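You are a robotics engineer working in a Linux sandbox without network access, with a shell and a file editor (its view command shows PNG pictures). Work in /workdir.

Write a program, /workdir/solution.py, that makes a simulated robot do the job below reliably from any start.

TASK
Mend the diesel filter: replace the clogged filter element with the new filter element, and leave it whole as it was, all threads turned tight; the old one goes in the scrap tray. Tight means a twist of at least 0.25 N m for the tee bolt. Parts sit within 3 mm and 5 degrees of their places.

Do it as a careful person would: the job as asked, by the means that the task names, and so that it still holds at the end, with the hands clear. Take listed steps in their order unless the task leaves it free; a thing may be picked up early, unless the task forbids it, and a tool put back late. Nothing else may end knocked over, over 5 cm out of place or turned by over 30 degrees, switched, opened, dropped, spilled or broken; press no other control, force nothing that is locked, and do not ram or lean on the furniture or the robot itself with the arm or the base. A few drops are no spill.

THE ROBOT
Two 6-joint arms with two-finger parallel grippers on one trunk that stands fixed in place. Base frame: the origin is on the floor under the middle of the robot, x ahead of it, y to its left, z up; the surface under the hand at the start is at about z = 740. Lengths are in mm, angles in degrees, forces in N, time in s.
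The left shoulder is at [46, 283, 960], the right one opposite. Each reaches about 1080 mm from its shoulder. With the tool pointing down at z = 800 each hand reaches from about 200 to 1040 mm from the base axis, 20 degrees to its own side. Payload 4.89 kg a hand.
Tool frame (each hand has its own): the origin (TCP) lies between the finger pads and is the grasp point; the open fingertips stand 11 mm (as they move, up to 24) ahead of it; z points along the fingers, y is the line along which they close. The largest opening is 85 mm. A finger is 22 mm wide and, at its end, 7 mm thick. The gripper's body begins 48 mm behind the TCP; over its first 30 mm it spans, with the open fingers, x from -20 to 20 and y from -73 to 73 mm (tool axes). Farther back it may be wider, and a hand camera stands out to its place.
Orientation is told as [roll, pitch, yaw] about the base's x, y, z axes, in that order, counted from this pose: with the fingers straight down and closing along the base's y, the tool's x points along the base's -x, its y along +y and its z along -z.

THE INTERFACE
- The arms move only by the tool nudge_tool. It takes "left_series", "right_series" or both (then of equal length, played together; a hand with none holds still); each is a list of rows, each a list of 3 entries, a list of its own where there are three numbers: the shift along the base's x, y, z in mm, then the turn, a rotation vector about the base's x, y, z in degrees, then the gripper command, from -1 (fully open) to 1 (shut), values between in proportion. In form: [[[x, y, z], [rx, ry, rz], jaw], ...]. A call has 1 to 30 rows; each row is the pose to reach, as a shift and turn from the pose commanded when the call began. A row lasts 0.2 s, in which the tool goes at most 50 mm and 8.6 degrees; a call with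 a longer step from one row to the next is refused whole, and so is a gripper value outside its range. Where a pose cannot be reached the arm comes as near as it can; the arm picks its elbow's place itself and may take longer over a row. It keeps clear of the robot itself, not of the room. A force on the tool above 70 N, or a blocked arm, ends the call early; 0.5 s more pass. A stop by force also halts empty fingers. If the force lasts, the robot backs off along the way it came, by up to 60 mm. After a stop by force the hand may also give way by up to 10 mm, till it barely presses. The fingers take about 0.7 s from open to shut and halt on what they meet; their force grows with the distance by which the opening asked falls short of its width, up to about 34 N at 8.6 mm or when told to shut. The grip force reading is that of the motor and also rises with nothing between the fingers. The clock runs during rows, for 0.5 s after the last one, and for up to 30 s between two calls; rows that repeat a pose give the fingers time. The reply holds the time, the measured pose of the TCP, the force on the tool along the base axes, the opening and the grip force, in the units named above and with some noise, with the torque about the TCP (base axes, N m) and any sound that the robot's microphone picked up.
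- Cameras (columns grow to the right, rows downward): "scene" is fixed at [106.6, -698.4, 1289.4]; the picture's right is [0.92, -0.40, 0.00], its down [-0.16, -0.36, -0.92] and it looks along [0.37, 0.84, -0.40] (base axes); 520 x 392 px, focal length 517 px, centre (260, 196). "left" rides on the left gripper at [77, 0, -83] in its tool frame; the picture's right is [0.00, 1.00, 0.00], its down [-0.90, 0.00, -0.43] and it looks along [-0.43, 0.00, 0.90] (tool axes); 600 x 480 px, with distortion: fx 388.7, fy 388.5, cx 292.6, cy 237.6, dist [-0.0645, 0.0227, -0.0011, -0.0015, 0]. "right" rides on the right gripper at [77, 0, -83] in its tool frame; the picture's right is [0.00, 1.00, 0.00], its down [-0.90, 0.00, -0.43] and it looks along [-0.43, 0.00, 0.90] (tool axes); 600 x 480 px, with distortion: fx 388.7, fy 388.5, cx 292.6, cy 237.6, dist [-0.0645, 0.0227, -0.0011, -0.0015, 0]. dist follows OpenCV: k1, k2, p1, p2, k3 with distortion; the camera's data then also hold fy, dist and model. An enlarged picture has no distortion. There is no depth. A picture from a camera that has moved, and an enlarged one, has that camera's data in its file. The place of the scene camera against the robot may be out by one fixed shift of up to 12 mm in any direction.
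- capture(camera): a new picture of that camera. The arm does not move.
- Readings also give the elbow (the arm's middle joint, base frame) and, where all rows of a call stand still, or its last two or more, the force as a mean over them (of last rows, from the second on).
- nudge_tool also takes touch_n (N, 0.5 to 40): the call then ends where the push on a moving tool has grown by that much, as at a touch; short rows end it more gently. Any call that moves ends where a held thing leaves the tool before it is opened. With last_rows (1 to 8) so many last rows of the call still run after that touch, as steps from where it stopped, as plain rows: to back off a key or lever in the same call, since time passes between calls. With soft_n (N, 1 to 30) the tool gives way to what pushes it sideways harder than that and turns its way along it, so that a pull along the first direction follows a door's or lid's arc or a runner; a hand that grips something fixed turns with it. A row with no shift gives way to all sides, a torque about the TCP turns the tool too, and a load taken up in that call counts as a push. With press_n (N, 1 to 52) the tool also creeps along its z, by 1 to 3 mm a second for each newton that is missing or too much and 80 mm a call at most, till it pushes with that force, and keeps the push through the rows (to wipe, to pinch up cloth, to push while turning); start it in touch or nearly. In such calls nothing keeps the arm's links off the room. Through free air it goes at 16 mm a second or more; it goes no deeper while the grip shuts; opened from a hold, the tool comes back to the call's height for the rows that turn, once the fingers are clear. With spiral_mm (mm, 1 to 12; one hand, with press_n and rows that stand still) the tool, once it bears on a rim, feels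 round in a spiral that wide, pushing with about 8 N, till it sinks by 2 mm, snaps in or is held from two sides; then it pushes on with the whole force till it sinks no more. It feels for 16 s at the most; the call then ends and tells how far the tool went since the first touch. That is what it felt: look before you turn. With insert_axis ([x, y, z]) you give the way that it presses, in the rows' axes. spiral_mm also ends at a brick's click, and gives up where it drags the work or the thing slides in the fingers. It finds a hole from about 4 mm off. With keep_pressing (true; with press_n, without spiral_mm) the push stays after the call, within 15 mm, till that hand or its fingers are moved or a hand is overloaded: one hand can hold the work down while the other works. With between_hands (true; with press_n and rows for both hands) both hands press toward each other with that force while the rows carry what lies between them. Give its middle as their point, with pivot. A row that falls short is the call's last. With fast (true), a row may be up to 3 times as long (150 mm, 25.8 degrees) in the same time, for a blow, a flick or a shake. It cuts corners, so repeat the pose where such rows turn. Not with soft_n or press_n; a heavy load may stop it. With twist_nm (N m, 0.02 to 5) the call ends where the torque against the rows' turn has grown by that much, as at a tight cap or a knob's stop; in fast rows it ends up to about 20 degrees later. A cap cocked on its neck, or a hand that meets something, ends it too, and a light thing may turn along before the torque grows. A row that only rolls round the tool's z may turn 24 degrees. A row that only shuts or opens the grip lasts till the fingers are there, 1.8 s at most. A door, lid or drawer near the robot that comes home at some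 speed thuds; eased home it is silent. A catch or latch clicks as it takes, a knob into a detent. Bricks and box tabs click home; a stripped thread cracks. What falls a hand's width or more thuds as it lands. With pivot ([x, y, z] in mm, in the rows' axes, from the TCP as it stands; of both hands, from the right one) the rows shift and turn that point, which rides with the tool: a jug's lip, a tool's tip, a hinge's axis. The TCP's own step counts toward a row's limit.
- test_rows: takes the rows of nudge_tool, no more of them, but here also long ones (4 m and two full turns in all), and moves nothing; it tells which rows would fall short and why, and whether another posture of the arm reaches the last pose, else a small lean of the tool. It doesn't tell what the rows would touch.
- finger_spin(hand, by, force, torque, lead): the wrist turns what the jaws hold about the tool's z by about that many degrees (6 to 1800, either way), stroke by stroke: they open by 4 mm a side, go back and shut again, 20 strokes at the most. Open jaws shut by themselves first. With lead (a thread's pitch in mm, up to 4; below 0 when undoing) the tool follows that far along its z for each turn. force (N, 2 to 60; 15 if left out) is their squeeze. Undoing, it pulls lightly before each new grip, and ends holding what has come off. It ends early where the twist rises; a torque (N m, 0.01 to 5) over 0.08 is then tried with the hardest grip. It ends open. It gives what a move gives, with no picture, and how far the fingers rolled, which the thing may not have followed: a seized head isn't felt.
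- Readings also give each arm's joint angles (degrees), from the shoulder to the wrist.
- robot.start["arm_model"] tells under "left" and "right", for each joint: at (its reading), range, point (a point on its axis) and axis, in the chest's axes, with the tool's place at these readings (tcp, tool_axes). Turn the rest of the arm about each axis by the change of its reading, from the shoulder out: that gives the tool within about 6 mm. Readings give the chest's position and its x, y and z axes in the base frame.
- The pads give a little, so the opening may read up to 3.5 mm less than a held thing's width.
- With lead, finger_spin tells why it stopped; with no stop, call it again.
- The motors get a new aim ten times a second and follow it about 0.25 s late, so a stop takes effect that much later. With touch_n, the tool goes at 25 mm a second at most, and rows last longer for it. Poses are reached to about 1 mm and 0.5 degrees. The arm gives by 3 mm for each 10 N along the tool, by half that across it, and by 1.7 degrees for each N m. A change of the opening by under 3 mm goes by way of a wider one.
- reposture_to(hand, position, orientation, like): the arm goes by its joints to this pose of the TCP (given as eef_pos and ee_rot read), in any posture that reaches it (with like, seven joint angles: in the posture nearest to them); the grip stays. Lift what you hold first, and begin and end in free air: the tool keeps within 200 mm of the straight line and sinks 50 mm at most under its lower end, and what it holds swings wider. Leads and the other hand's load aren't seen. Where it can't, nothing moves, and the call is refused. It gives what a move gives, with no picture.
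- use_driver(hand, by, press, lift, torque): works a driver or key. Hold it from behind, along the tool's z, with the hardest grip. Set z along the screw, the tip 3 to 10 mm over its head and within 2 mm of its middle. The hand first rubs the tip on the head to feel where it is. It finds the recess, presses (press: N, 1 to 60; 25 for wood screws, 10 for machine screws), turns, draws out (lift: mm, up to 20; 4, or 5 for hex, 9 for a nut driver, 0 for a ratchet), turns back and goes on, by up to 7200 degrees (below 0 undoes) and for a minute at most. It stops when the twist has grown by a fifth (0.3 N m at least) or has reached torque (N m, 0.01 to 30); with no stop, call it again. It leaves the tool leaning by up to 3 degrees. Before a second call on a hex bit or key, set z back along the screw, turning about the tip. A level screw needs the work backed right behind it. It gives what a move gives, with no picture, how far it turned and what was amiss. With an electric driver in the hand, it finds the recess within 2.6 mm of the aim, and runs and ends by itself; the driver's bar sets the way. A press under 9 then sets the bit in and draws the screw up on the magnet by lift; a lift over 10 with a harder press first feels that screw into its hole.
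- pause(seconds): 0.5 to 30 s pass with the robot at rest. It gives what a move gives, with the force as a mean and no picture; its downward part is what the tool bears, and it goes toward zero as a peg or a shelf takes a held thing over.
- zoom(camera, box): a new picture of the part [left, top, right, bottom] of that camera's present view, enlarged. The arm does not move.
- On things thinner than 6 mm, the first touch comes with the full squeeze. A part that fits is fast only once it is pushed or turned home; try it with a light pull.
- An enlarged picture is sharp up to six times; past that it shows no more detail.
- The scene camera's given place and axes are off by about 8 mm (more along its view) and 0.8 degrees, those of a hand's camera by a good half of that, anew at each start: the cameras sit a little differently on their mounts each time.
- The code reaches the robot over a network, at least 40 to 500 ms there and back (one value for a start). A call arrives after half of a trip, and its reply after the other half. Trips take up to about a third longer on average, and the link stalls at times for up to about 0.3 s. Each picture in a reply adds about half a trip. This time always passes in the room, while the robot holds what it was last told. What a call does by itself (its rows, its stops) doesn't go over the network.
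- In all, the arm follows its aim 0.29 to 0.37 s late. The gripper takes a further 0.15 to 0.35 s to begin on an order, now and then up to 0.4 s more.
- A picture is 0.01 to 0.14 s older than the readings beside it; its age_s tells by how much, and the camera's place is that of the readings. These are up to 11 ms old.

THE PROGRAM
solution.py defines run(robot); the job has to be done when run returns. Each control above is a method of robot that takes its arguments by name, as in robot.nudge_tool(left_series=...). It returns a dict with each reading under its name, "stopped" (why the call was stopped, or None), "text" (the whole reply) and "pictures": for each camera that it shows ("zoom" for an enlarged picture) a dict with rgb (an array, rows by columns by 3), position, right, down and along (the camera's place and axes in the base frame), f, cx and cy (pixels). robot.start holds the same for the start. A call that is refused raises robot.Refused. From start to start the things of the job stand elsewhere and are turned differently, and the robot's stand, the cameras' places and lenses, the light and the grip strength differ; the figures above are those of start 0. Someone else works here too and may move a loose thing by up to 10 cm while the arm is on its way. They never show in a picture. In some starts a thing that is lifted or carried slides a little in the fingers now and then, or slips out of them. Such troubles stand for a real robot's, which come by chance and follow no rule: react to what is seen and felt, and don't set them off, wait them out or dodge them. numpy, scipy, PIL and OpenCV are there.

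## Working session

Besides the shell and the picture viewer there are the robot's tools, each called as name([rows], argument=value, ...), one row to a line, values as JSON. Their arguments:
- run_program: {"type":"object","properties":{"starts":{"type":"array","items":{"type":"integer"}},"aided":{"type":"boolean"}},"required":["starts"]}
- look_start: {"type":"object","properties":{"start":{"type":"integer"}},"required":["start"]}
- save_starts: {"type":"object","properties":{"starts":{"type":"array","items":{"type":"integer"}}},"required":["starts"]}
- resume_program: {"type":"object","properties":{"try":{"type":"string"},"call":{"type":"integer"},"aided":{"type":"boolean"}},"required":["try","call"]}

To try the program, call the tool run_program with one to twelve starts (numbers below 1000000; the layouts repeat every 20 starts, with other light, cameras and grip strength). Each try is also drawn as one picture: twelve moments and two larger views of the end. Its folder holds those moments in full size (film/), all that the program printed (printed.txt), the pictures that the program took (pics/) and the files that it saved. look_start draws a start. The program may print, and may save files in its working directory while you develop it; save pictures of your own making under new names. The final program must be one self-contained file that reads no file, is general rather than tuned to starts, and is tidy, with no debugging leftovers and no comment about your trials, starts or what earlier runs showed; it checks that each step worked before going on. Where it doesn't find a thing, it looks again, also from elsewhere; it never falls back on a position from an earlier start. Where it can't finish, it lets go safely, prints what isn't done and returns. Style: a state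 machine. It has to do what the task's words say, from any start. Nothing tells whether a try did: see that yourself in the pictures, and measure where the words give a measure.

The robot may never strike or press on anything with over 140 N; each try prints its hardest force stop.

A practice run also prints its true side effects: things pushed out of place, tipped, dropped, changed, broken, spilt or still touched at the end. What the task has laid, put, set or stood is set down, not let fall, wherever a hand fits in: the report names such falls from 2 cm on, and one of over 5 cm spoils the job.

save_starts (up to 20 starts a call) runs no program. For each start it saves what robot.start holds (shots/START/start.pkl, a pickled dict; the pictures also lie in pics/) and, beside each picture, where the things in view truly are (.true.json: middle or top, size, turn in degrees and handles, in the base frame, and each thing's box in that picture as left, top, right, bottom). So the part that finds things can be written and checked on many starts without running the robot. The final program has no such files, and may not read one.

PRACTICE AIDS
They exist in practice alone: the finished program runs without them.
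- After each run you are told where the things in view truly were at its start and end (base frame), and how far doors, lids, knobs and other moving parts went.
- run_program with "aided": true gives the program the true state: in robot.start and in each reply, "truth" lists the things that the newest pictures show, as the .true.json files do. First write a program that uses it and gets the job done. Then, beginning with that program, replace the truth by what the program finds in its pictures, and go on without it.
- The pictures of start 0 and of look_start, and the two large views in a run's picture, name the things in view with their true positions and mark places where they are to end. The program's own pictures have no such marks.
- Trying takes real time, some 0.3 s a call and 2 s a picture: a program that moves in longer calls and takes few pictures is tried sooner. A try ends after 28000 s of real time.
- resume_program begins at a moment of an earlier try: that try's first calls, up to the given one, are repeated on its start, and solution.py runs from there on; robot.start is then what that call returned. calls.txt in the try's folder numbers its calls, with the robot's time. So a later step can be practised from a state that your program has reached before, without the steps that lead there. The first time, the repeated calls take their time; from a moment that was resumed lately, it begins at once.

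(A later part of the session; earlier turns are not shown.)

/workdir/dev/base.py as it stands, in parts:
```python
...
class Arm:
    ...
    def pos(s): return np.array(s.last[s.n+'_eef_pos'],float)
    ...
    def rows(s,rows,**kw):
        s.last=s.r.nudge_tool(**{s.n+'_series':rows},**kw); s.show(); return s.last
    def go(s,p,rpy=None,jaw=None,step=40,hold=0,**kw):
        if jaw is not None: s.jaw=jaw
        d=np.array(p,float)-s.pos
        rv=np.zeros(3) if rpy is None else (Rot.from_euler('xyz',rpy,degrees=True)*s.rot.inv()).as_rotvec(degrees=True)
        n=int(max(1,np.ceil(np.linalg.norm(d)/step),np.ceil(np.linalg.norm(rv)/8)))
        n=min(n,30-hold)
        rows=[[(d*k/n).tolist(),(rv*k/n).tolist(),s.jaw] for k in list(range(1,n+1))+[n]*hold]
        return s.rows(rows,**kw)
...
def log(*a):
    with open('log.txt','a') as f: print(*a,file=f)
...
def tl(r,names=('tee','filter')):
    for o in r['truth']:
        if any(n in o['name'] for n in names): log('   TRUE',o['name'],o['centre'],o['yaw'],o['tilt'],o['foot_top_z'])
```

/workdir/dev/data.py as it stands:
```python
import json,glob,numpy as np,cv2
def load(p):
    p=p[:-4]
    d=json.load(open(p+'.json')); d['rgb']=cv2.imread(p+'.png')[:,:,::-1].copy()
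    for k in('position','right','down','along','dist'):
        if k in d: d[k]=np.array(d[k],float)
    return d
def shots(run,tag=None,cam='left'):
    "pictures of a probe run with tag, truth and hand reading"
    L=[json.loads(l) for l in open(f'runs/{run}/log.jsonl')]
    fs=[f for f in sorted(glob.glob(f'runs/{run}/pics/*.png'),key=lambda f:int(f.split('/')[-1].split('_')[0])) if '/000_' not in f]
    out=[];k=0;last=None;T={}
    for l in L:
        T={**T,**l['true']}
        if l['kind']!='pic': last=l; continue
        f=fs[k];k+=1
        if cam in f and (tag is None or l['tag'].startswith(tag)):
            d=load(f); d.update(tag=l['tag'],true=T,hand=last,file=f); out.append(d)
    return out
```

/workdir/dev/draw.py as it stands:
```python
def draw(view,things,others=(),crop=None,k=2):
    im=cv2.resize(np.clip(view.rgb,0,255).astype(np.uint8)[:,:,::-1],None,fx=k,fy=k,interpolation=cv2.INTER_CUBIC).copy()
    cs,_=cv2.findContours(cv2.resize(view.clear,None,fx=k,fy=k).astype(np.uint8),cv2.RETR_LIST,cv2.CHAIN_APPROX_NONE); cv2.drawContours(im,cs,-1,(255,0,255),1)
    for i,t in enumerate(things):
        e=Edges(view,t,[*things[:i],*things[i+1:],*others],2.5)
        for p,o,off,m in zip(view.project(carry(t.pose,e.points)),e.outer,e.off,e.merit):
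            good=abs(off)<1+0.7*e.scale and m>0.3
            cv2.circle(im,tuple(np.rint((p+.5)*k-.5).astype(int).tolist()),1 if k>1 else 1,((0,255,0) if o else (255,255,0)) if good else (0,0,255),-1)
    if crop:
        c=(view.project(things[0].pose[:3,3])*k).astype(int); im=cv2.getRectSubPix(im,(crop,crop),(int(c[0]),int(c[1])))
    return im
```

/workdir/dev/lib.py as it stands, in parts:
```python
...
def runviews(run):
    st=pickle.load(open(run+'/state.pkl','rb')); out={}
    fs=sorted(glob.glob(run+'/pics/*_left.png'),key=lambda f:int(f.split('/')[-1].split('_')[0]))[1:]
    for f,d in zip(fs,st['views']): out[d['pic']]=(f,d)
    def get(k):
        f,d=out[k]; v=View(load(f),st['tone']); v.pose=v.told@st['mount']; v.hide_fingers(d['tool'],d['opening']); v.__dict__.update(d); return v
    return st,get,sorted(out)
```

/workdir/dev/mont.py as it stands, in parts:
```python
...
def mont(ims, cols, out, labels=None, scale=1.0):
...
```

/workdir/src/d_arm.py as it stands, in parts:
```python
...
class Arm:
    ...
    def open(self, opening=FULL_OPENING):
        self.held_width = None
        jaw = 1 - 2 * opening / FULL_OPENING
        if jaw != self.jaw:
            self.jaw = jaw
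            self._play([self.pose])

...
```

run_program(starts=[1,3,5,7,8,10,11,13], aided=true)

```text
start 1: the program ran to its end; ended at 642 s after 330 calls; force stops 0; side effects: none; picture: runs/015_start1/film.png
truly, at the start (base frame, mm): new filter element middle [475.0, -100.0, 776.0], turned -171.0 degrees; filter lid middle [470.0, 90.0, 880.0], turned -90.0 degrees; tee bolt middle [470.0, 90.0, 887.0], turned -90.0 degrees; scrap tray top [320.0, -65.0, 744.0], turned -90.0 degrees; leaflet middle [697.0, 120.0, 873.0], turned -87.0 degrees; yellow plug middle [448.0, -187.0, 748.0], turned -90.0 degrees; yellow plug middle [448.0, -283.0, 748.0], turned -90.0 degrees; wiring chart middle [726.0, -400.0, 873.0], turned -90.0 degrees; red plug middle [448.0, -352.0, 748.0], turned -90.0 degrees; yellow lead middle [335.0, -235.0, 743.0]; jaw crown middle [525.0, 425.0, 750.0], turned -90.0 degrees; scrap tray middle [320.0, -65.0, 752.0], turned -90.0 degrees
truly, at the end (base frame, mm): filter lid middle [470.0, 90.0, 880.0], turned -90.0 degrees; tee bolt middle [470.0, 90.0, 887.0], turned -118.0 degrees; clogged filter element middle [319.0, -66.0, 780.0], turned -90.0 degrees; scrap tray top [320.0, -65.0, 744.0], turned -90.0 degrees; leaflet middle [697.0, 120.0, 873.0], turned -87.0 degrees; red plug middle [448.0, -448.0, 748.0], turned -90.0 degrees; red plug middle [448.0, -352.0, 748.0], turned -90.0 degrees; scrap tray middle [320.0, -65.0, 752.0], turned -90.0 degrees; red lead middle [335.0, -400.0, 743.0]; wiring chart middle [726.0, -400.0, 873.0], turned -90.0 degrees
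  setback: the new element does not go down
Done: the filter is mended.

start 3: the program ran to its end; ended at 623 s after 290 calls; force stops 0; side effects: none; picture: runs/015_start3/film.png
truly, at the start (base frame, mm): new filter element middle [668.0, 41.0, 776.0], turned -158.0 degrees; filter lid middle [570.0, 90.0, 880.0], turned -90.0 degrees; tee bolt middle [570.0, 90.0, 887.0], turned -90.0 degrees; scrap tray top [420.0, -65.0, 744.0], turned -90.0 degrees; feeder arm middle [409.0, 383.0, 773.0], turned -70.0 degrees; yellow plug middle [548.0, -187.0, 748.0], turned -90.0 degrees; drive shaft middle [405.0, 468.0, 802.0], turned -90.0 degrees; yellow plug middle [548.0, -283.0, 748.0], turned -90.0 degrees; yellow lead middle [435.0, -235.0, 743.0]; red plug middle [548.0, -352.0, 748.0], turned -90.0 degrees; top nut middle [515.0, 425.0, 750.0], turned -90.0 degrees
truly, at the end (base frame, mm): filter lid middle [570.0, 90.0, 880.0], turned -90.0 degrees; tee bolt middle [570.0, 90.0, 887.0], turned 59.0 degrees; clogged filter element middle [419.0, -65.0, 780.0], turned -96.0 degrees; scrap tray top [420.0, -65.0, 744.0], turned -90.0 degrees; leaflet middle [814.0, 90.0, 873.0], turned -90.0 degrees; red plug middle [548.0, -448.0, 748.0], turned -90.0 degrees; red lead middle [435.0, -400.0, 743.0]; scrap tray middle [420.0, -65.0, 752.0], turned -90.0 degrees
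  setback: the fingers did not get the bolt's head
Done: the filter is mended.

start 5: the program ran to its end; ended at 578 s after 284 calls; force stops 0; side effects: none; picture: runs/015_start5/film.png
truly, at the start (base frame, mm): new filter element middle [559.0, -10.0, 776.0], turned -33.0 degrees; filter lid middle [570.0, 190.0, 880.0], turned -90.0 degrees; tee bolt middle [570.0, 190.0, 887.0], turned -90.0 degrees; scrap tray top [420.0, 35.0, 744.0], turned -90.0 degrees; feeder arm middle [409.0, 483.0, 773.0], turned -70.0 degrees; yellow plug middle [548.0, -87.0, 748.0], turned -90.0 degrees; scrap tray middle [420.0, 35.0, 752.0], turned -90.0 degrees; drive shaft middle [405.0, 568.0, 802.0], turned -90.0 degrees; yellow lead middle [435.0, -135.0, 743.0]; yellow plug middle [548.0, -183.0, 748.0], turned -90.0 degrees; top nut middle [515.0, 525.0, 750.0], turned -90.0 degrees; parts block middle [405.0, 565.0, 763.0], turned -90.0 degrees; red plug middle [548.0, -252.0, 748.0], turned -90.0 degrees; jaw crown middle [625.0, 525.0, 750.0], turned -90.0 degrees; thrust washer middle [405.0, 640.0, 764.0], turned -90.0 degrees; red lead middle [435.0, -300.0, 743.0]
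truly, at the end (base frame, mm): filter lid middle [570.0, 190.0, 880.0], turned -91.0 degrees; tee bolt middle [570.0, 190.0, 887.0], turned 66.0 degrees; clogged filter element middle [420.0, 35.0, 780.0], turned -90.0 degrees; scrap tray top [420.0, 35.0, 744.0], turned -90.0 degrees; leaflet middle [799.0, 242.0, 873.0], turned -84.0 degrees; scrap tray middle [420.0, 35.0, 752.0], turned -90.0 degrees
  setback: no lookout is in reach
Done: the filter is mended.

start 7: the program ran to its end; ended at 664 s after 319 calls; force stops 0; side effects: none; picture: runs/015_start7/film.png
truly, at the start (base frame, mm): new filter element middle [554.0, -19.0, 776.0], turned 152.0 degrees; filter lid middle [520.0, 140.0, 880.0], turned -90.0 degrees; tee bolt middle [520.0, 140.0, 887.0], turned -90.0 degrees; scrap tray top [370.0, -15.0, 744.0], turned -90.0 degrees; jaw crown middle [575.0, 475.0, 750.0], turned -90.0 degrees; leaflet middle [728.0, 156.0, 873.0], turned -94.0 degrees; top nut middle [465.0, 475.0, 750.0], turned -90.0 degrees; yellow plug middle [498.0, -137.0, 748.0], turned -90.0 degrees; yellow plug middle [498.0, -233.0, 748.0], turned -90.0 degrees; red plug middle [498.0, -302.0, 748.0], turned -90.0 degrees; yellow lead middle [385.0, -185.0, 743.0]; leaflet middle [764.0, 645.0, 873.0], turned -90.0 degrees
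truly, at the end (base frame, mm): filter lid middle [520.0, 140.0, 880.0], turned -89.0 degrees; tee bolt middle [520.0, 140.0, 887.0], turned -114.0 degrees; clogged filter element middle [369.0, -14.0, 780.0], turned -90.0 degrees; scrap tray top [370.0, -15.0, 744.0], turned -90.0 degrees; leaflet middle [728.0, 156.0, 873.0], turned -94.0 degrees; red plug middle [498.0, -398.0, 748.0], turned -90.0 degrees; scrap tray middle [370.0, -15.0, 752.0], turned -90.0 degrees
  setback: the lid does not go down
  setback: the part slipped out of the fingers
Done: the filter is mended.

start 8: the program ran to its end; ended at 596 s after 274 calls; force stops 0; side effects: none; picture: runs/015_start8/film.png
truly, at the start (base frame, mm): new filter element middle [512.0, -43.0, 776.0], turned 173.0 degrees; filter lid middle [520.0, 140.0, 880.0], turned -90.0 degrees; tee bolt middle [520.0, 140.0, 887.0], turned -90.0 degrees; scrap tray top [370.0, -15.0, 744.0], turned -90.0 degrees; yellow plug middle [498.0, -137.0, 748.0], turned -90.0 degrees; feeder arm middle [359.0, 433.0, 773.0], turned -70.0 degrees; yellow plug middle [498.0, -233.0, 748.0], turned -90.0 degrees; top nut middle [465.0, 475.0, 750.0], turned -90.0 degrees; drive shaft middle [355.0, 518.0, 802.0], turned -90.0 degrees; jaw crown middle [575.0, 475.0, 750.0], turned -90.0 degrees; red plug middle [498.0, -302.0, 748.0], turned -90.0 degrees; yellow lead middle [385.0, -185.0, 743.0]; parts block middle [355.0, 515.0, 763.0], turned -90.0 degrees; wiring chart middle [776.0, -350.0, 873.0], turned -90.0 degrees; scrap tray middle [370.0, -15.0, 752.0], turned -90.0 degrees; thrust washer middle [355.0, 590.0, 764.0], turned -90.0 degrees
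truly, at the end (base frame, mm): filter lid middle [520.0, 141.0, 880.0], turned -90.0 degrees; tee bolt middle [520.0, 140.0, 887.0], turned 63.0 degrees; clogged filter element middle [371.0, -16.0, 780.0], turned -90.0 degrees; scrap tray top [370.0, -15.0, 744.0], turned -90.0 degrees; leaflet middle [750.0, 121.0, 873.0], turned -90.0 degrees; red plug middle [498.0, -398.0, 748.0], turned -90.0 degrees; scrap tray middle [370.0, -15.0, 752.0], turned -90.0 degrees
Done: the filter is mended.

start 10: the program ran to its end; ended at 699 s after 306 calls; force stops 0; side effects: none; picture: runs/015_start10/film.png
truly, at the start (base frame, mm): new filter element middle [465.0, -121.0, 776.0], turned 107.0 degrees; filter lid middle [470.0, 90.0, 880.0], turned -90.0 degrees; tee bolt middle [470.0, 90.0, 887.0], turned -90.0 degrees; scrap tray top [320.0, -65.0, 744.0], turned -90.0 degrees; leaflet middle [687.0, 81.0, 873.0], turned -91.0 degrees; wiring chart middle [726.0, -400.0, 873.0], turned -90.0 degrees; jaw crown middle [525.0, 425.0, 750.0], turned -90.0 degrees; top nut middle [415.0, 425.0, 750.0], turned -90.0 degrees; yellow plug middle [448.0, -187.0, 748.0], turned -90.0 degrees; yellow plug middle [448.0, -283.0, 748.0], turned -90.0 degrees; red plug middle [448.0, -352.0, 748.0], turned -90.0 degrees
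truly, at the end (base frame, mm): filter lid middle [470.0, 90.0, 880.0], turned -90.0 degrees; tee bolt middle [470.0, 90.0, 887.0], turned 67.0 degrees; clogged filter element middle [321.0, -65.0, 780.0], turned -90.0 degrees; scrap tray top [320.0, -65.0, 744.0], turned -90.0 degrees; leaflet middle [687.0, 81.0, 873.0], turned -91.0 degrees; red plug middle [448.0, -448.0, 748.0], turned -90.0 degrees; red plug middle [448.0, -352.0, 748.0], turned -90.0 degrees; wiring chart middle [726.0, -400.0, 873.0], turned -90.0 degrees; scrap tray middle [320.0, -65.0, 752.0], turned -90.0 degrees
  setback: the new element is no longer where it was
Done: the filter is mended.

start 11: the program ran to its end; ended at 534 s after 273 calls; force stops 0; side effects: none; picture: runs/015_start11/film.png
truly, at the start (base frame, mm): new filter element middle [454.0, -124.0, 776.0], turned -132.0 degrees; filter lid middle [470.0, 40.0, 880.0], turned -90.0 degrees; tee bolt middle [470.0, 40.0, 887.0], turned -90.0 degrees; scrap tray top [320.0, -115.0, 744.0], turned -90.0 degrees; leaflet middle [667.0, 89.0, 873.0], turned -77.0 degrees; wiring chart middle [726.0, -450.0, 873.0], turned -90.0 degrees; yellow plug middle [448.0, -237.0, 748.0], turned -90.0 degrees; jaw crown middle [525.0, 375.0, 750.0], turned -90.0 degrees; feeder arm middle [309.0, 333.0, 773.0], turned -70.0 degrees; top nut middle [415.0, 375.0, 750.0], turned -90.0 degrees
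truly, at the end (base frame, mm): new filter element middle [471.0, -141.0, 776.0], turned -134.0 degrees; filter lid middle [471.0, 215.0, 776.0], turned -90.0 degrees; tee bolt middle [471.0, 216.0, 793.0], turned 90.0 degrees; clogged filter element middle [319.0, -116.0, 780.0], turned -90.0 degrees; scrap tray top [320.0, -115.0, 744.0], turned -90.0 degrees; yellow plug middle [448.0, -237.0, 748.0], turned -90.0 degrees; red plug middle [448.0, -498.0, 748.0], turned -90.0 degrees; scrap tray middle [320.0, -115.0, 752.0], turned -90.0 degrees; red plug middle [448.0, -402.0, 748.0], turned -90.0 degrees; leaflet middle [667.0, 89.0, 873.0], turned -77.0 degrees; wiring chart middle [726.0, -450.0, 873.0], turned -90.0 degrees; red lead middle [335.0, -450.0, 743.0]; yellow plug middle [448.0, -333.0, 748.0], turned -90.0 degrees; yellow lead middle [335.0, -285.0, 743.0]
  setback: the new element does not go down
  setback: the new element does not go down
  setback: the new element does not go down
Not done: the new element is not in the housing; the lid is not back on; the tee bolt has not been tightened

start 13: the program ran to its end; ended at 600 s after 281 calls; force stops 0; side effects: none; picture: runs/015_start13/film.png
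truly, at the start (base frame, mm): new filter element middle [549.0, -57.0, 776.0], turned -83.0 degrees; filter lid middle [470.0, 90.0, 880.0], turned -90.0 degrees; tee bolt middle [470.0, 90.0, 887.0], turned -90.0 degrees; scrap tray top [320.0, -65.0, 744.0], turned -90.0 degrees; wiring chart middle [726.0, -400.0, 873.0], turned -90.0 degrees; yellow plug middle [448.0, -187.0, 748.0], turned -90.0 degrees; yellow plug middle [448.0, -283.0, 748.0], turned -90.0 degrees; leaflet middle [714.0, 595.0, 873.0], turned -90.0 degrees; red plug middle [448.0, -352.0, 748.0], turned -90.0 degrees; leaflet middle [701.0, 86.0, 873.0], turned -91.0 degrees; jaw crown middle [525.0, 425.0, 750.0], turned -90.0 degrees; yellow lead middle [335.0, -235.0, 743.0]
truly, at the end (base frame, mm): filter lid middle [470.0, 91.0, 880.0], turned -90.0 degrees; tee bolt middle [470.0, 90.0, 887.0], turned 63.0 degrees; clogged filter element middle [319.0, -64.0, 780.0], turned -90.0 degrees; scrap tray top [320.0, -65.0, 744.0], turned -90.0 degrees; leaflet middle [701.0, 86.0, 873.0], turned -91.0 degrees; red plug middle [448.0, -448.0, 748.0], turned -90.0 degrees; red plug middle [448.0, -352.0, 748.0], turned -90.0 degrees; scrap tray middle [320.0, -65.0, 752.0], turned -90.0 degrees; wiring chart middle [726.0, -400.0, 873.0], turned -90.0 degrees
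Done: the filter is mended.
```

```bash
cd /workdir; for s in 1 3 5 7 10 11; do echo "=== $s"; grep -B7 -m2 'setback' runs/015_start$s/log.txt | cut -c1-210; done
```

```text
=== 1
182 333.8 4  [470.6, 90.9, 914.7] [-0.6, -0.6, -5.5] F [-0.2, 0.2, -0.4] T 0.01 o 52.5   new [470, 91, 899]y-171t1
183 picture 26 
    _check_load new element [470.5, 90.8, 895.9] tilt 0.4 yaw 85 err [0.5, -0.2, -3.1] true tilt 1 0.98/0.55 0.98/0.55[[0.3, 0.2, -2.5, 0.2], [0.8, 0.2, -2.8, 0.1]] (0.1s)
184 335.4 4  [470.6, 90.8, 911.3] [0.1, -0.3, -5.5] F [0.1, 0.0, 0.1] T 0.0 o 52.5   new [470, 91, 895]y-171t0
185 338.2 19 {'touch_n': 4.0} [470.5, 89.6, 887.7] [0.0, -0.4, -5.5] F [-0.2, 1.0, -0.7] T -0.04 o 52.5 ): the force on the tool changed  new [470, 89, 872]y-171t1
186 picture 27 
    _check_load new element [470.3, 89.7, 868.9] tilt 0.2 yaw 85 err [0.3, 0.7, -3.1] true tilt 1 0.87/0.54 0.93/0.55[[0.1, -0.0, 0.0, -0.0], [0.6, -0.0, -0.2, -0.4]] (0.1s)
##   setback: the new element does not go down
=== 3
231 481.4 18 {'twist_nm': 0.2} [570.2, 90.4, 939.9] [0.0, 0.0, 46.8] F [-0.4, 0.1, 0.7] T -0.03 o 21.7 : the torque grew by the amount   bolt[570, 90, 891]y72t0
232 487.9 29 {'twist_nm': 0.75} [570.3, 90.0, 939.9] [0.0, 0.0, -32.8] F [-0.1, -0.15, -0.09] T 0.03 o 21.7   bolt[570, 90, 890]y-7t0
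233 489.7 1  [570.3, 90.0, 939.7] [0.0, 0.0, -32.8] F [-0.06, 0.02, -0.2] T -0.01 o 70.0   
234 492.1 8  [570.5, 90.8, 939.7] [0.1, 0.0, 89.8] F [-0.14, -0.32, -0.16] T 0.0 o 70.0   
235 493.6 4  [570.2, 89.9, 939.7] [0.1, 0.0, 89.8] F [0.5, 0.2, 0.6] T 0.0 o 70.0   
236 495.8 2  [570.1, 89.7, 939.0] [0.1, 0.0, 89.8] F [-0.13, 0.1, 0.43] T 0.01 o 54.4   
237 497.2 1  [570.1, 89.7, 939.0] [0.1, 0.0, 89.8] F [0.34, -0.1, -0.07] T -0.02 o 69.9   
##   setback: the fingers did not get the bolt's head
=== 5
34 picture 9 
    confirm lid [570.2, 189.7, 876.1] tilt 0.0 yaw 0 err [0.2, -0.3, -3.9] true tilt 0 0.84/0.76 0.84/0.76 (0.2s)
    see_bolt_in_lid bolt [570.2, 189.7, 884.3] tilt 0.0 yaw -91 err [0.2, -0.3, -2.7] true tilt 0 0.90 (0.6s)
    confirm tray NOT THERE 0.00/0.49 0.00/0.39 (0.0s)
    search tray [834.7, -147.6, 748.1] tilt 0.0 yaw -1 err [414.7, -182.6, -3.9] true tilt 0 0.49/0.35 (1.2s)
35 test_rows left hand would fall short: row 2 (row 2: joint 3 at its end (1 is at the shoulder); short by 95.0 m 
36 test_rows left hand would fall short: row 2 (row 2: joint 3 at its end (1 is at the shoulder); short by 95.0 m 
##   setback: no lookout is in reach
=== 7
213 416.4 13  [521.5, 138.5, 998.6] [-0.2, -0.1, -75.0] F [-0.2, 0.1, -3.3] T 0.01 o 32.8   lid[521, 139, 954]y-90t0 bolt[521, 138, 961]y-89t0
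214 418.0 4  [519.6, 138.6, 994.1] [0.2, 0.0, -75.0] F [-0.6, 0.0, -3.0] T -0.01 o 32.8   lid[520, 139, 950]y-90t0 bolt[519, 139, 957]y-89t0
215 picture 30 lid[519, 139, 950]y-90t0
    _check_load lid [519.7, 138.7, 947.5] tilt 0.2 yaw -0 err [0.7, -0.3, -2.5] true tilt 0 0.85/0.71 0.84/0.70[[-0.2, -0.2, 0.1, -0.1], [-0.5, -0.2, 0.2, 0.2]] (0.1s)
216 424.2 29 {'touch_n': 4.0} [519.7, 138.5, 928.3] [0.3, 0.1, -75.0] F [0.5, 3.4, -3.1] T 0.01 o 32.8 ): the force on the tool changed  lid[520, 139, 884]y-90t0 bolt[520, 140, 895]y-90t0
217 picture 31 
    _check_load lid [519.9, 138.8, 881.4] tilt 0.3 yaw -0 err [-0.1, -0.2, -2.6] true tilt 0 0.77/0.71 0.77/0.72[[0.1, -0.1, 0.4, 0.1], [0.0, -0.1, 0.3, 0.2]] (0.1s)
##   setback: the lid does not go down
## recover
218 pause  lid[519, 139, 884]y-90t0
219 429.4 7  [520.1, 139.0, 1001.6] [0.0, 0.2, -75.1] F [-0.8, -0.4, -1.2] T 0.02 o 21.5   lid[521, 140, 880]y-90t0 bolt[520, 139, 930]y-88t0
##   setback: the part slipped out of the fingers
=== 10
## fit new element
171 test_rows every row is in reach 
    plan (21, 54, 85) pick [6.0, 0.0, 0.0] put [6.0, 0.0, 0.0] at [470.2, 89.7, 854.7] (1.2s)
172 371.8 7  [463.1, -123.3, 878.9] [0.1, -0.3, 5.7] F [-0.6, -0.4, 0.7] T -0.01 o 85.0   
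173 373.5 4  [465.6, -121.1, 859.7] [0.0, 0.1, 5.8] F [-0.8, -0.1, -0.6] T -0.01 o 85.0   new [542, -99, 776]y106t0
174 picture 24 
    confirm new element NOT THERE 0.01/1.00 0.02/1.00 (0.1s)
##   setback: the new element is no longer where it was
=== 11
187 picture 26 
    _check_load new element [470.6, 38.0, 893.6] tilt 0.2 yaw 44 err [0.6, 0.0, -2.4] true tilt 0 0.95/0.62 0.97/0.63[[0.3, -0.1, -0.9, 0.2], [1.1, -0.0, -1.4, 0.3]] (0.1s)
188 371.6 4  [471.6, 42.3, 915.9] [0.2, 0.2, 28.6] F [-0.1, 0.3, -1.1] T 0.01 o 52.9   new [470, 41, 897]y-132t0
189 373.2 4  [469.7, 39.3, 915.2] [-0.1, -0.2, 28.6] F [0.2, -0.3, -0.1] T -0.01 o 52.9   new [468, 39, 896]y-132t0
190 375.6 19 {'touch_n': 4.0} [471.2, 39.9, 900.1] [0.0, -0.2, 28.6] F [0.3, -0.3, 0.8] T -0.03 o 52.9 : the force on the tool changed   new [470, 39, 881]y-132t0
191 picture 27 
    _check_load new element [470.0, 39.1, 878.8] tilt 0.2 yaw 44 err [-0.0, 0.1, -2.2] true tilt 0 0.93/0.64 0.95/0.63[[0.3, -0.1, 0.0, 0.2], [0.8, -0.1, -0.3, -0.1]] (0.1s)
##   setback: the new element does not go down
--
226 picture 33 new [469, 39, 899]y-133t0
    _check_load new element [469.5, 39.1, 896.8] tilt 0.3 yaw 44 err [0.5, 0.1, -2.2] true tilt 0 0.98/0.60 0.98/0.60[[0.1, -0.3, -0.7, 0.2], [0.0, -0.3, -0.7, 0.4]] (0.1s)
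227 443.9 4  [471.7, 40.0, 913.2] [-0.6, 0.3, -1.3] F [0.1, -0.1, 0.1] T -0.01 o 52.8   new [471, 40, 895]y-133t0
228 445.5 4  [470.4, 39.2, 913.3] [-0.1, 0.2, -1.3] F [-0.6, 0.2, -0.7] T 0.0 o 52.8   new [470, 39, 895]y-133t0
229 447.9 19 {'touch_n': 4.0} [470.5, 38.4, 899.3] [0.0, 0.2, -1.3] F [0.5, 0.4, 0.3] T -0.01 o 52.8 : the force on the tool changed   new [470, 39, 881]y-133t0
230 picture 34 
    _check_load new element [469.9, 38.6, 879.2] tilt 0.4 yaw 44 err [-0.1, -0.4, -1.8] true tilt 0 0.96/0.60 0.97/0.60[[0.1, -0.2, 0.1, 0.1], [0.2, -0.2, 0.1, 0.1]] (0.1s)
##   setback: the new element does not go down
```

```bash
cd /workdir && (cat dev/base.py; cat <<'E'
def run(robot):
    L=Arm(robot,'left'); L.jaw=1; L.last=robot.pause(seconds=1)
    aim=L.pos.copy()
    def mv(d,n,hold=1,**kw):
        nonlocal aim
        w=np.minimum(np.minimum(np.arange(n),np.arange(n)[::-1])+1,3); f=list(w.cumsum()/w.sum())+[1]*hold
        L.last=robot.nudge_tool(left_series=[[(np.array(d)*k).tolist(),[0,0,0],1] for k in f],**kw); aim=aim+d
        log('mv',d,n,hold,kw,(L.pos-aim).round(1),L.last['left_ee_rot'])
    for d in ([0,0,30],[0,-160,0],[0,160,0],[-120,0,0],[120,0,0]):
        mv(d,3+int(np.linalg.norm(d)/20))
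        for i in range(2): mv([0,0,0],1,0)
        L.last=robot.pause(seconds=1); log('pause',(L.pos-aim).round(1))
    for d in ([1,0,0],[0,1,0],[-1,-1,0],[0,0,-30]): mv(d,3)
    mv([0,0,-10],7,0,touch_n=4); mv([0,0,10],3)
    def new(): return np.array([o['centre'] for o in L.last['truth'] if o['name'].startswith('new')][0])
    for off in ([0,-1.2],[1.5,1.5],[-3,0],[2,-3]):
        for i in range(2):
            d=np.array([470+off[0],40+off[1],895])-new(); L.go(L.pos+d,step=15,hold=3)
        log('off',off,new())
        L.go(L.pos-[0,0,50],step=3,touch_n=4); log(new())
        L.rows([[[0,0,0],[0,0,0],1]]*2,press_n=12,spiral_mm=4); tl(L.last,('new',))
        L.go(L.pos+[0,0,895-new()[2]],step=15)
E
) > solution.py
```

```text
(no output)
```

resume_program(try="015_start11", call=186, aided=true)

```text
start 11: the program ran to its end; ended at 464 s after 47 calls; force stops 0; side effects: element new is still touched; picture: runs/016_start11/film.png
truly, at the start (base frame, mm): new filter element middle [454.0, -124.0, 776.0], turned -132.0 degrees; filter lid middle [470.0, 40.0, 880.0], turned -90.0 degrees; tee bolt middle [470.0, 40.0, 887.0], turned -90.0 degrees; scrap tray top [320.0, -115.0, 744.0], turned -90.0 degrees; leaflet middle [667.0, 89.0, 873.0], turned -77.0 degrees; wiring chart middle [726.0, -450.0, 873.0], turned -90.0 degrees; yellow plug middle [448.0, -237.0, 748.0], turned -90.0 degrees; jaw crown middle [525.0, 375.0, 750.0], turned -90.0 degrees; feeder arm middle [309.0, 333.0, 773.0], turned -70.0 degrees; top nut middle [415.0, 375.0, 750.0], turned -90.0 degrees
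truly, at the end (base frame, mm): new filter element middle [470.0, 40.0, 895.0], turned -133.0 degrees; filter lid middle [471.0, 215.0, 776.0], turned -90.0 degrees; tee bolt middle [471.0, 216.0, 793.0], turned 90.0 degrees; clogged filter element middle [319.0, -116.0, 780.0], turned -90.0 degrees; scrap tray top [320.0, -115.0, 744.0], turned -90.0 degrees; leaflet middle [667.0, 89.0, 873.0], turned -77.0 degrees; scrap tray middle [320.0, -115.0, 752.0], turned -90.0 degrees; yellow plug middle [448.0, -237.0, 748.0], turned -90.0 degrees; feeder arm middle [309.0, 333.0, 773.0], turned -70.0 degrees; top nut middle [415.0, 375.0, 750.0], turned -90.0 degrees; jaw crown middle [525.0, 375.0, 750.0], turned -90.0 degrees; yellow lead middle [335.0, -285.0, 743.0]; yellow plug middle [448.0, -333.0, 748.0], turned -90.0 degrees; red plug middle [448.0, -498.0, 748.0], turned -90.0 degrees; drive shaft middle [305.0, 418.0, 802.0], turned -90.0 degrees; red plug middle [448.0, -402.0, 748.0], turned -90.0 degrees
```

```bash
cd /workdir; cut -c1-230 $(ls -d runs/016*)/log.txt
```

```text
mv [0, 0, 30] 4 1 {} [0.  1.4 0.6] [0.2, 0.2, 28.6]
mv [0, 0, 0] 1 0 {} [0.  1.4 0.5] [0.2, 0.2, 28.6]
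mv [0, 0, 0] 1 0 {} [0.  1.4 0.5] [0.2, 0.2, 28.6]
pause [0.  1.4 0.5]
mv [0, -160, 0] 11 1 {} [-1.3  0.6 -0.1] [0.2, 0.2, 28.6]
mv [0, 0, 0] 1 0 {} [-1.2  0.7  0. ] [0.2, 0.2, 28.6]
mv [0, 0, 0] 1 0 {} [-1.2  0.7  0. ] [0.2, 0.2, 28.6]
pause [-1.2  0.7  0. ]
mv [0, 160, 0] 11 1 {} [-0.5  0.6  1.7] [0.2, 0.2, 28.6]
mv [0, 0, 0] 1 0 {} [-0.5  0.5  1.6] [0.2, 0.2, 28.6]
mv [0, 0, 0] 1 0 {} [-0.5  0.5  1.7] [0.2, 0.2, 28.6]
pause [-0.5  0.5  1.7]
mv [-120, 0, 0] 9 1 {} [-0.7  0.4  0. ] [0.2, 0.2, 28.6]
mv [0, 0, 0] 1 0 {} [-0.6  0.5  0. ] [0.2, 0.2, 28.6]
mv [0, 0, 0] 1 0 {} [-0.6  0.5  0. ] [0.2, 0.2, 28.6]
pause [-0.6  0.5  0. ]
mv [120, 0, 0] 9 1 {} [-0.5  0.3  0.5] [0.0, -0.1, 28.6]
mv [0, 0, 0] 1 0 {} [-0.6  0.3  0.6] [0.0, -0.1, 28.6]
mv [0, 0, 0] 1 0 {} [-0.6  0.3  0.6] [0.0, -0.1, 28.6]
pause [-0.6  0.3  0.6]
mv [1, 0, 0] 3 1 {} [-0.4  1.2  0.6] [0.0, -0.1, 28.6]
mv [0, 1, 0] 3 1 {} [-1.1  1.3  0.3] [0.0, -0.1, 28.6]
mv [-1, -1, 0] 3 1 {} [-1.4  1.6  0.1] [0.0, -0.1, 28.6]
mv [0, 0, -30] 3 1 {} [-3.   0.8  0.6] [0.0, -0.1, 28.6]
mv [0, 0, -10] 7 0 {'touch_n': 4} [-1.3  1.4 -0.2] [0.0, -0.1, 28.6]
mv [0, 0, 10] 3 1 {} [-0.9  0.2  0.1] [0.0, -0.1, 28.6]
 414.9 [472.4, 40.3, 914.5] [0.0, -0.1, 28.6] F [0.18, 0.14, -0.67] T [-0.01, 0.0, 0.0] o 52.6 33.4 
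 416.5 [470.8, 38.8, 914.2] [0.0, -0.1, 28.6] F [0.01, -0.28, -0.38] T [-0.01, 0.0, -0.01] o 52.6 33.2 
off [0, -1.2] [469.  38. 895.]
 418.8 [471.1, 39.7, 899.6] [0.1, -0.1, 28.6] F [-0.2, 1.2, -0.8] T [0.06, -0.02, -0.03] o 52.6 33.4 stopped in row 8 (left hand): the force on the tool changed by as much as was asked; the c
[469.  39. 881.]
 426.5 [472.9, 40.6, 875.3] [0.6, 0.5, 29.2] F [0.34, 1.74, 5.3] T [-0.01, 0.02, -0.02] o 52.6 33.0 stopped in row 2 (left hand): it sank and bears again, or is held from two sides; the comm
    | the left tool went since the first touch: [2.0, 0.6, 0.1]
   TRUE new filter element [471.0, 40.0, 856.0] -133.0 1 [820.0, 893.0]
 427.9 [472.8, 39.9, 914.2] [0.6, 0.5, 29.2] F [-0.9, -0.1, 0.4] T [0.02, -0.02, -0.02] o 52.6 33.0 
 429.5 [473.4, 43.0, 913.6] [0.6, 0.5, 29.2] F [0.02, 0.21, -0.5] T [0.02, 0.0, 0.03] o 52.6 32.9 
 431.1 [474.4, 42.6, 914.5] [0.6, 0.5, 29.2] F [-0.35, 0.17, -0.52] T [0.05, -0.01, 0.0] o 52.6 32.8 
off [1.5, 1.5] [472.  42. 895.]
 433.1 [475.1, 42.7, 900.8] [0.6, 0.5, 29.2] F [0.4, -0.3, -0.7] T [0.0, 0.0, 0.03] o 52.6 32.9 stopped in row 7 (left hand): the force on the tool changed by as much as was asked; the c
[473.  42. 882.]
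 438.1 [472.7, 41.4, 874.9] [0.4, 0.4, 29.3] F [-0.83, -0.21, 5.42] T [-0.07, -0.02, -0.01] o 52.6 32.8 stopped in row 2 (left hand): it sank and bears again, or is held from two sides; the comm
    | the left tool went since the first touch: [-2.4, -1.7, -26.0]
   TRUE new filter element [471.0, 40.0, 856.0] -133.0 0 [820.0, 892.0]
 439.5 [472.2, 41.6, 913.2] [0.5, 0.4, 29.3] F [0.7, -0.1, -0.6] T [0.02, -0.02, 0.01] o 52.6 32.4 
 441.1 [470.0, 41.0, 913.0] [0.4, 0.4, 29.3] F [0.17, 0.26, -0.38] T [0.0, -0.01, 0.02] o 52.6 32.4 
 442.7 [469.6, 40.0, 914.0] [0.4, 0.4, 29.3] F [-0.04, -0.07, -0.74] T [-0.02, 0.02, 0.01] o 52.6 32.4 
off [-3, 0] [468.  39. 895.]
 444.8 [468.9, 39.8, 900.7] [0.4, 0.3, 29.3] F [-0.5, 0.8, 0.7] T [-0.02, 0.03, 0.01] o 52.6 32.7 stopped in row 7 (left hand): the force on the tool changed by as much as was asked; the c
[467.  39. 882.]
 449.5 [471.5, 40.9, 874.6] [0.4, -0.3, 29.3] F [0.04, 0.91, 5.18] T [0.03, -0.01, 0.02] o 52.6 32.8 stopped in row 2 (left hand): it sank and bears again, or is held from two sides; the comm
    | the left tool went since the first touch: [2.6, 1.0, -26.0]
   TRUE new filter element [469.0, 40.0, 856.0] -133.0 0 [820.0, 892.0]
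 450.9 [472.2, 40.4, 915.2] [0.4, -0.3, 29.3] F [0.2, -0.7, 0.0] T [0.0, 0.04, 0.0] o 52.6 32.1 
 452.4 [474.0, 38.8, 912.8] [0.4, -0.3, 29.3] F [0.2, -0.05, -0.31] T [0.0, 0.0, 0.02] o 52.6 32.2 
 454.0 [473.7, 38.1, 913.6] [0.4, -0.3, 29.3] F [0.01, -0.04, -0.52] T [0.01, -0.01, 0.0] o 52.6 32.5 
off [2, -3] [472.  37. 895.]
 456.1 [473.1, 37.1, 900.6] [0.4, -0.3, 29.3] F [-0.3, -0.5, 0.3] T [0.02, 0.01, -0.03] o 52.6 32.8 stopped in row 7 (left hand): the force on the tool changed by as much as was asked; the c
[471.  36. 882.]
 462.4 [471.9, 40.6, 874.6] [0.4, -0.4, 29.3] F [-0.54, -0.04, 5.97] T [-0.03, 0.0, -0.02] o 52.6 32.5 stopped in row 2 (left hand): it sank and bears again, or is held from two sides; the comm
    | the left tool went since the first touch: [-1.1, 2.9, -26.0]
   TRUE new filter element [470.0, 40.0, 856.0] -133.0 0 [820.0, 892.0]
 463.8 [471.8, 40.4, 913.3] [0.3, -0.3, 29.3] F [-0.2, 0.0, -1.7] T [0.02, 0.0, -0.01] o 52.6 32.1 
```

```bash
cd /workdir && cat > dev/t_a.py <<'E'
exec(open('dev/lib.py').read())
ims=[]
for s in (5,8):
  st,get,ks=runviews(f'runs/015_start{s}')
  for k in (8,9):
    v=get(k); ims+=[v.rgb.astype(np.uint8)[:240,:450,::-1],(v.colours['steel']*255).astype(np.uint8)[:240,:450]]
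mont(ims,4,'view/a.png')
E
python dev/t_a.py; grep -h "search tray\|measure_f" runs/015*/log.txt | cut -c1-200
```

```text
    measure_filter True [-0.3, -1.7, -4.7, -0.0, -0.3, -0.6, -0.4, -2.2, -3.2, -0.1, -0.1] 0.64/0.98 0.98/0.89 0.85/0.71 0.73/1.00 lid [470.0, 90.3, 876.8] tilt 0.0 yaw 0 err [0.0, 0.3, -3.2] true til
    search tray [320.0, -64.6, 748.8] tilt 0.0 yaw 0 err [0.0, 0.4, -3.2] true tilt 0 0.84/0.73 (1.1s)
    search tray [320.0, -64.6, 748.8] tilt 0.0 yaw -0 err [-0.0, 0.4, -3.2] true tilt 0 0.96/1.00 (0.2s)
    measure_filter True [3.0, -1.5, -1.4, -0.3, -0.0, -0.1, 1.6, 2.6, -1.3, 0.1, -0.1] 0.74/0.98 0.93/0.89 0.83/0.86 0.78/0.99 lid [470.2, 89.7, 878.7] tilt 0.0 yaw 0 err [0.2, -0.3, -1.3] true tilt 0
    search tray [320.4, -65.8, 750.7] tilt 0.0 yaw 0 err [0.4, -0.8, -1.3] true tilt 0 0.76/0.71 (1.0s)
    search tray [320.5, -65.3, 750.7] tilt 0.0 yaw 0 err [0.5, -0.3, -1.3] true tilt 0 0.94/1.00 (0.2s)
    measure_filter True [3.6, -0.5, -2.5, -0.1, 0.1, 0.2, 1.4, 4.3, -2.1, -0.1, -0.2] 0.52/0.98 0.95/0.90 0.74/0.86 0.73/0.99 lid [470.3, 39.6, 877.9] tilt 0.0 yaw 0 err [0.3, -0.4, -2.1] true tilt 0 
    search tray [320.8, -116.0, 749.9] tilt 0.0 yaw 0 err [0.8, -1.0, -2.1] true tilt 0 0.78/0.68 (1.1s)
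    search tray [320.3, -115.4, 749.9] tilt 0.0 yaw -0 err [0.3, -0.4, -2.1] true tilt 0 0.98/1.00 (0.3s)
    measure_filter True [-3.0, 3.9, -0.6, -0.1, -0.1, 0.4, 5.6, -3.3, 0.3, -0.3, -3.3] 0.74/0.98 0.98/0.89 0.68/0.90 0.76/1.00 lid [469.7, 90.3, 880.3] tilt 0.0 yaw 0 err [-0.3, 0.3, 0.3] true tilt 0 
    search tray [319.9, -64.5, 752.3] tilt 0.0 yaw 0 err [-0.1, 0.5, 0.3] true tilt 0 0.84/0.71 (1.1s)
    search tray [319.9, -64.7, 752.3] tilt 0.0 yaw -0 err [-0.1, 0.3, 0.3] true tilt 0 0.94/1.00 (0.2s)
    measure_filter True [-0.9, -1.5, -1.3, 0.3, 0.1, 0.3, -1.1, -1.3, -6.4, 0.0, -0.1] 0.69/0.98 0.94/0.89 0.84/0.66 0.74/1.00 lid [570.5, 89.9, 873.6] tilt 0.0 yaw 0 err [0.5, -0.1, -6.4] true tilt 0
    search tray [420.7, -65.3, 745.6] tilt 0.0 yaw -0 err [0.7, -0.3, -6.4] true tilt 0 0.78/0.71 (1.0s)
    search tray [420.8, -65.0, 745.6] tilt 0.0 yaw 0 err [0.8, 0.0, -6.4] true tilt 0 0.91/1.00 (0.2s)
    measure_filter True [1.2, -3.4, -5.4, -0.3, -0.4, -0.8, 0.2, -3.2, -3.9, -0.0, 0.0] 0.72/0.98 0.95/0.89 0.86/0.70 0.74/1.00 lid [570.4, 189.9, 876.1] tilt 0.0 yaw 0 err [0.4, -0.1, -3.9] true tilt
    search tray [834.7, -147.6, 748.1] tilt 0.0 yaw -1 err [414.7, -182.6, -3.9] true tilt 0 0.49/0.35 (1.2s)
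    search tray [420.9, 34.7, 748.1] tilt 0.0 yaw 0 err [0.9, -0.3, -3.9] true tilt 0 0.81/0.74 (1.0s)
    search tray [420.7, 35.0, 748.1] tilt 0.0 yaw -0 err [0.7, 0.0, -3.9] true tilt 0 1.00/1.00 (0.3s)
    measure_filter True [1.6, 4.1, -2.5, -0.7, 0.4, -0.2, 9.5, 2.9, -2.3, -0.2, 2.7] 0.74/0.97 0.91/0.85 0.79/0.84 0.71/1.00 lid [520.2, 139.4, 877.7] tilt 0.0 yaw 0 err [0.2, -0.6, -2.3] true tilt 0 
    search tray [369.9, -15.9, 749.7] tilt 0.0 yaw -0 err [-0.1, -0.9, -2.3] true tilt 0 0.76/0.69 (1.1s)
    search tray [370.0, -15.6, 749.7] tilt 0.0 yaw -0 err [0.0, -0.6, -2.3] true tilt 0 0.92/1.00 (0.2s)
    measure_filter True [-0.9, 3.3, 5.9, -0.5, 0.0, 0.6, 7.1, -0.6, 2.0, 0.0, 0.0] 0.74/0.98 0.98/0.84 0.80/0.93 0.77/1.00 lid [520.2, 140.1, 882.0] tilt 0.0 yaw 0 err [0.2, 0.1, 2.0] true tilt 0 (0.7
    search tray [370.4, -14.8, 754.0] tilt 0.0 yaw 0 err [0.4, 0.2, 2.0] true tilt 0 0.79/0.59 (1.0s)
    search tray [370.4, -14.7, 754.0] tilt 0.0 yaw -0 err [0.4, 0.3, 2.0] true tilt 0 0.93/1.00 (0.2s)
```

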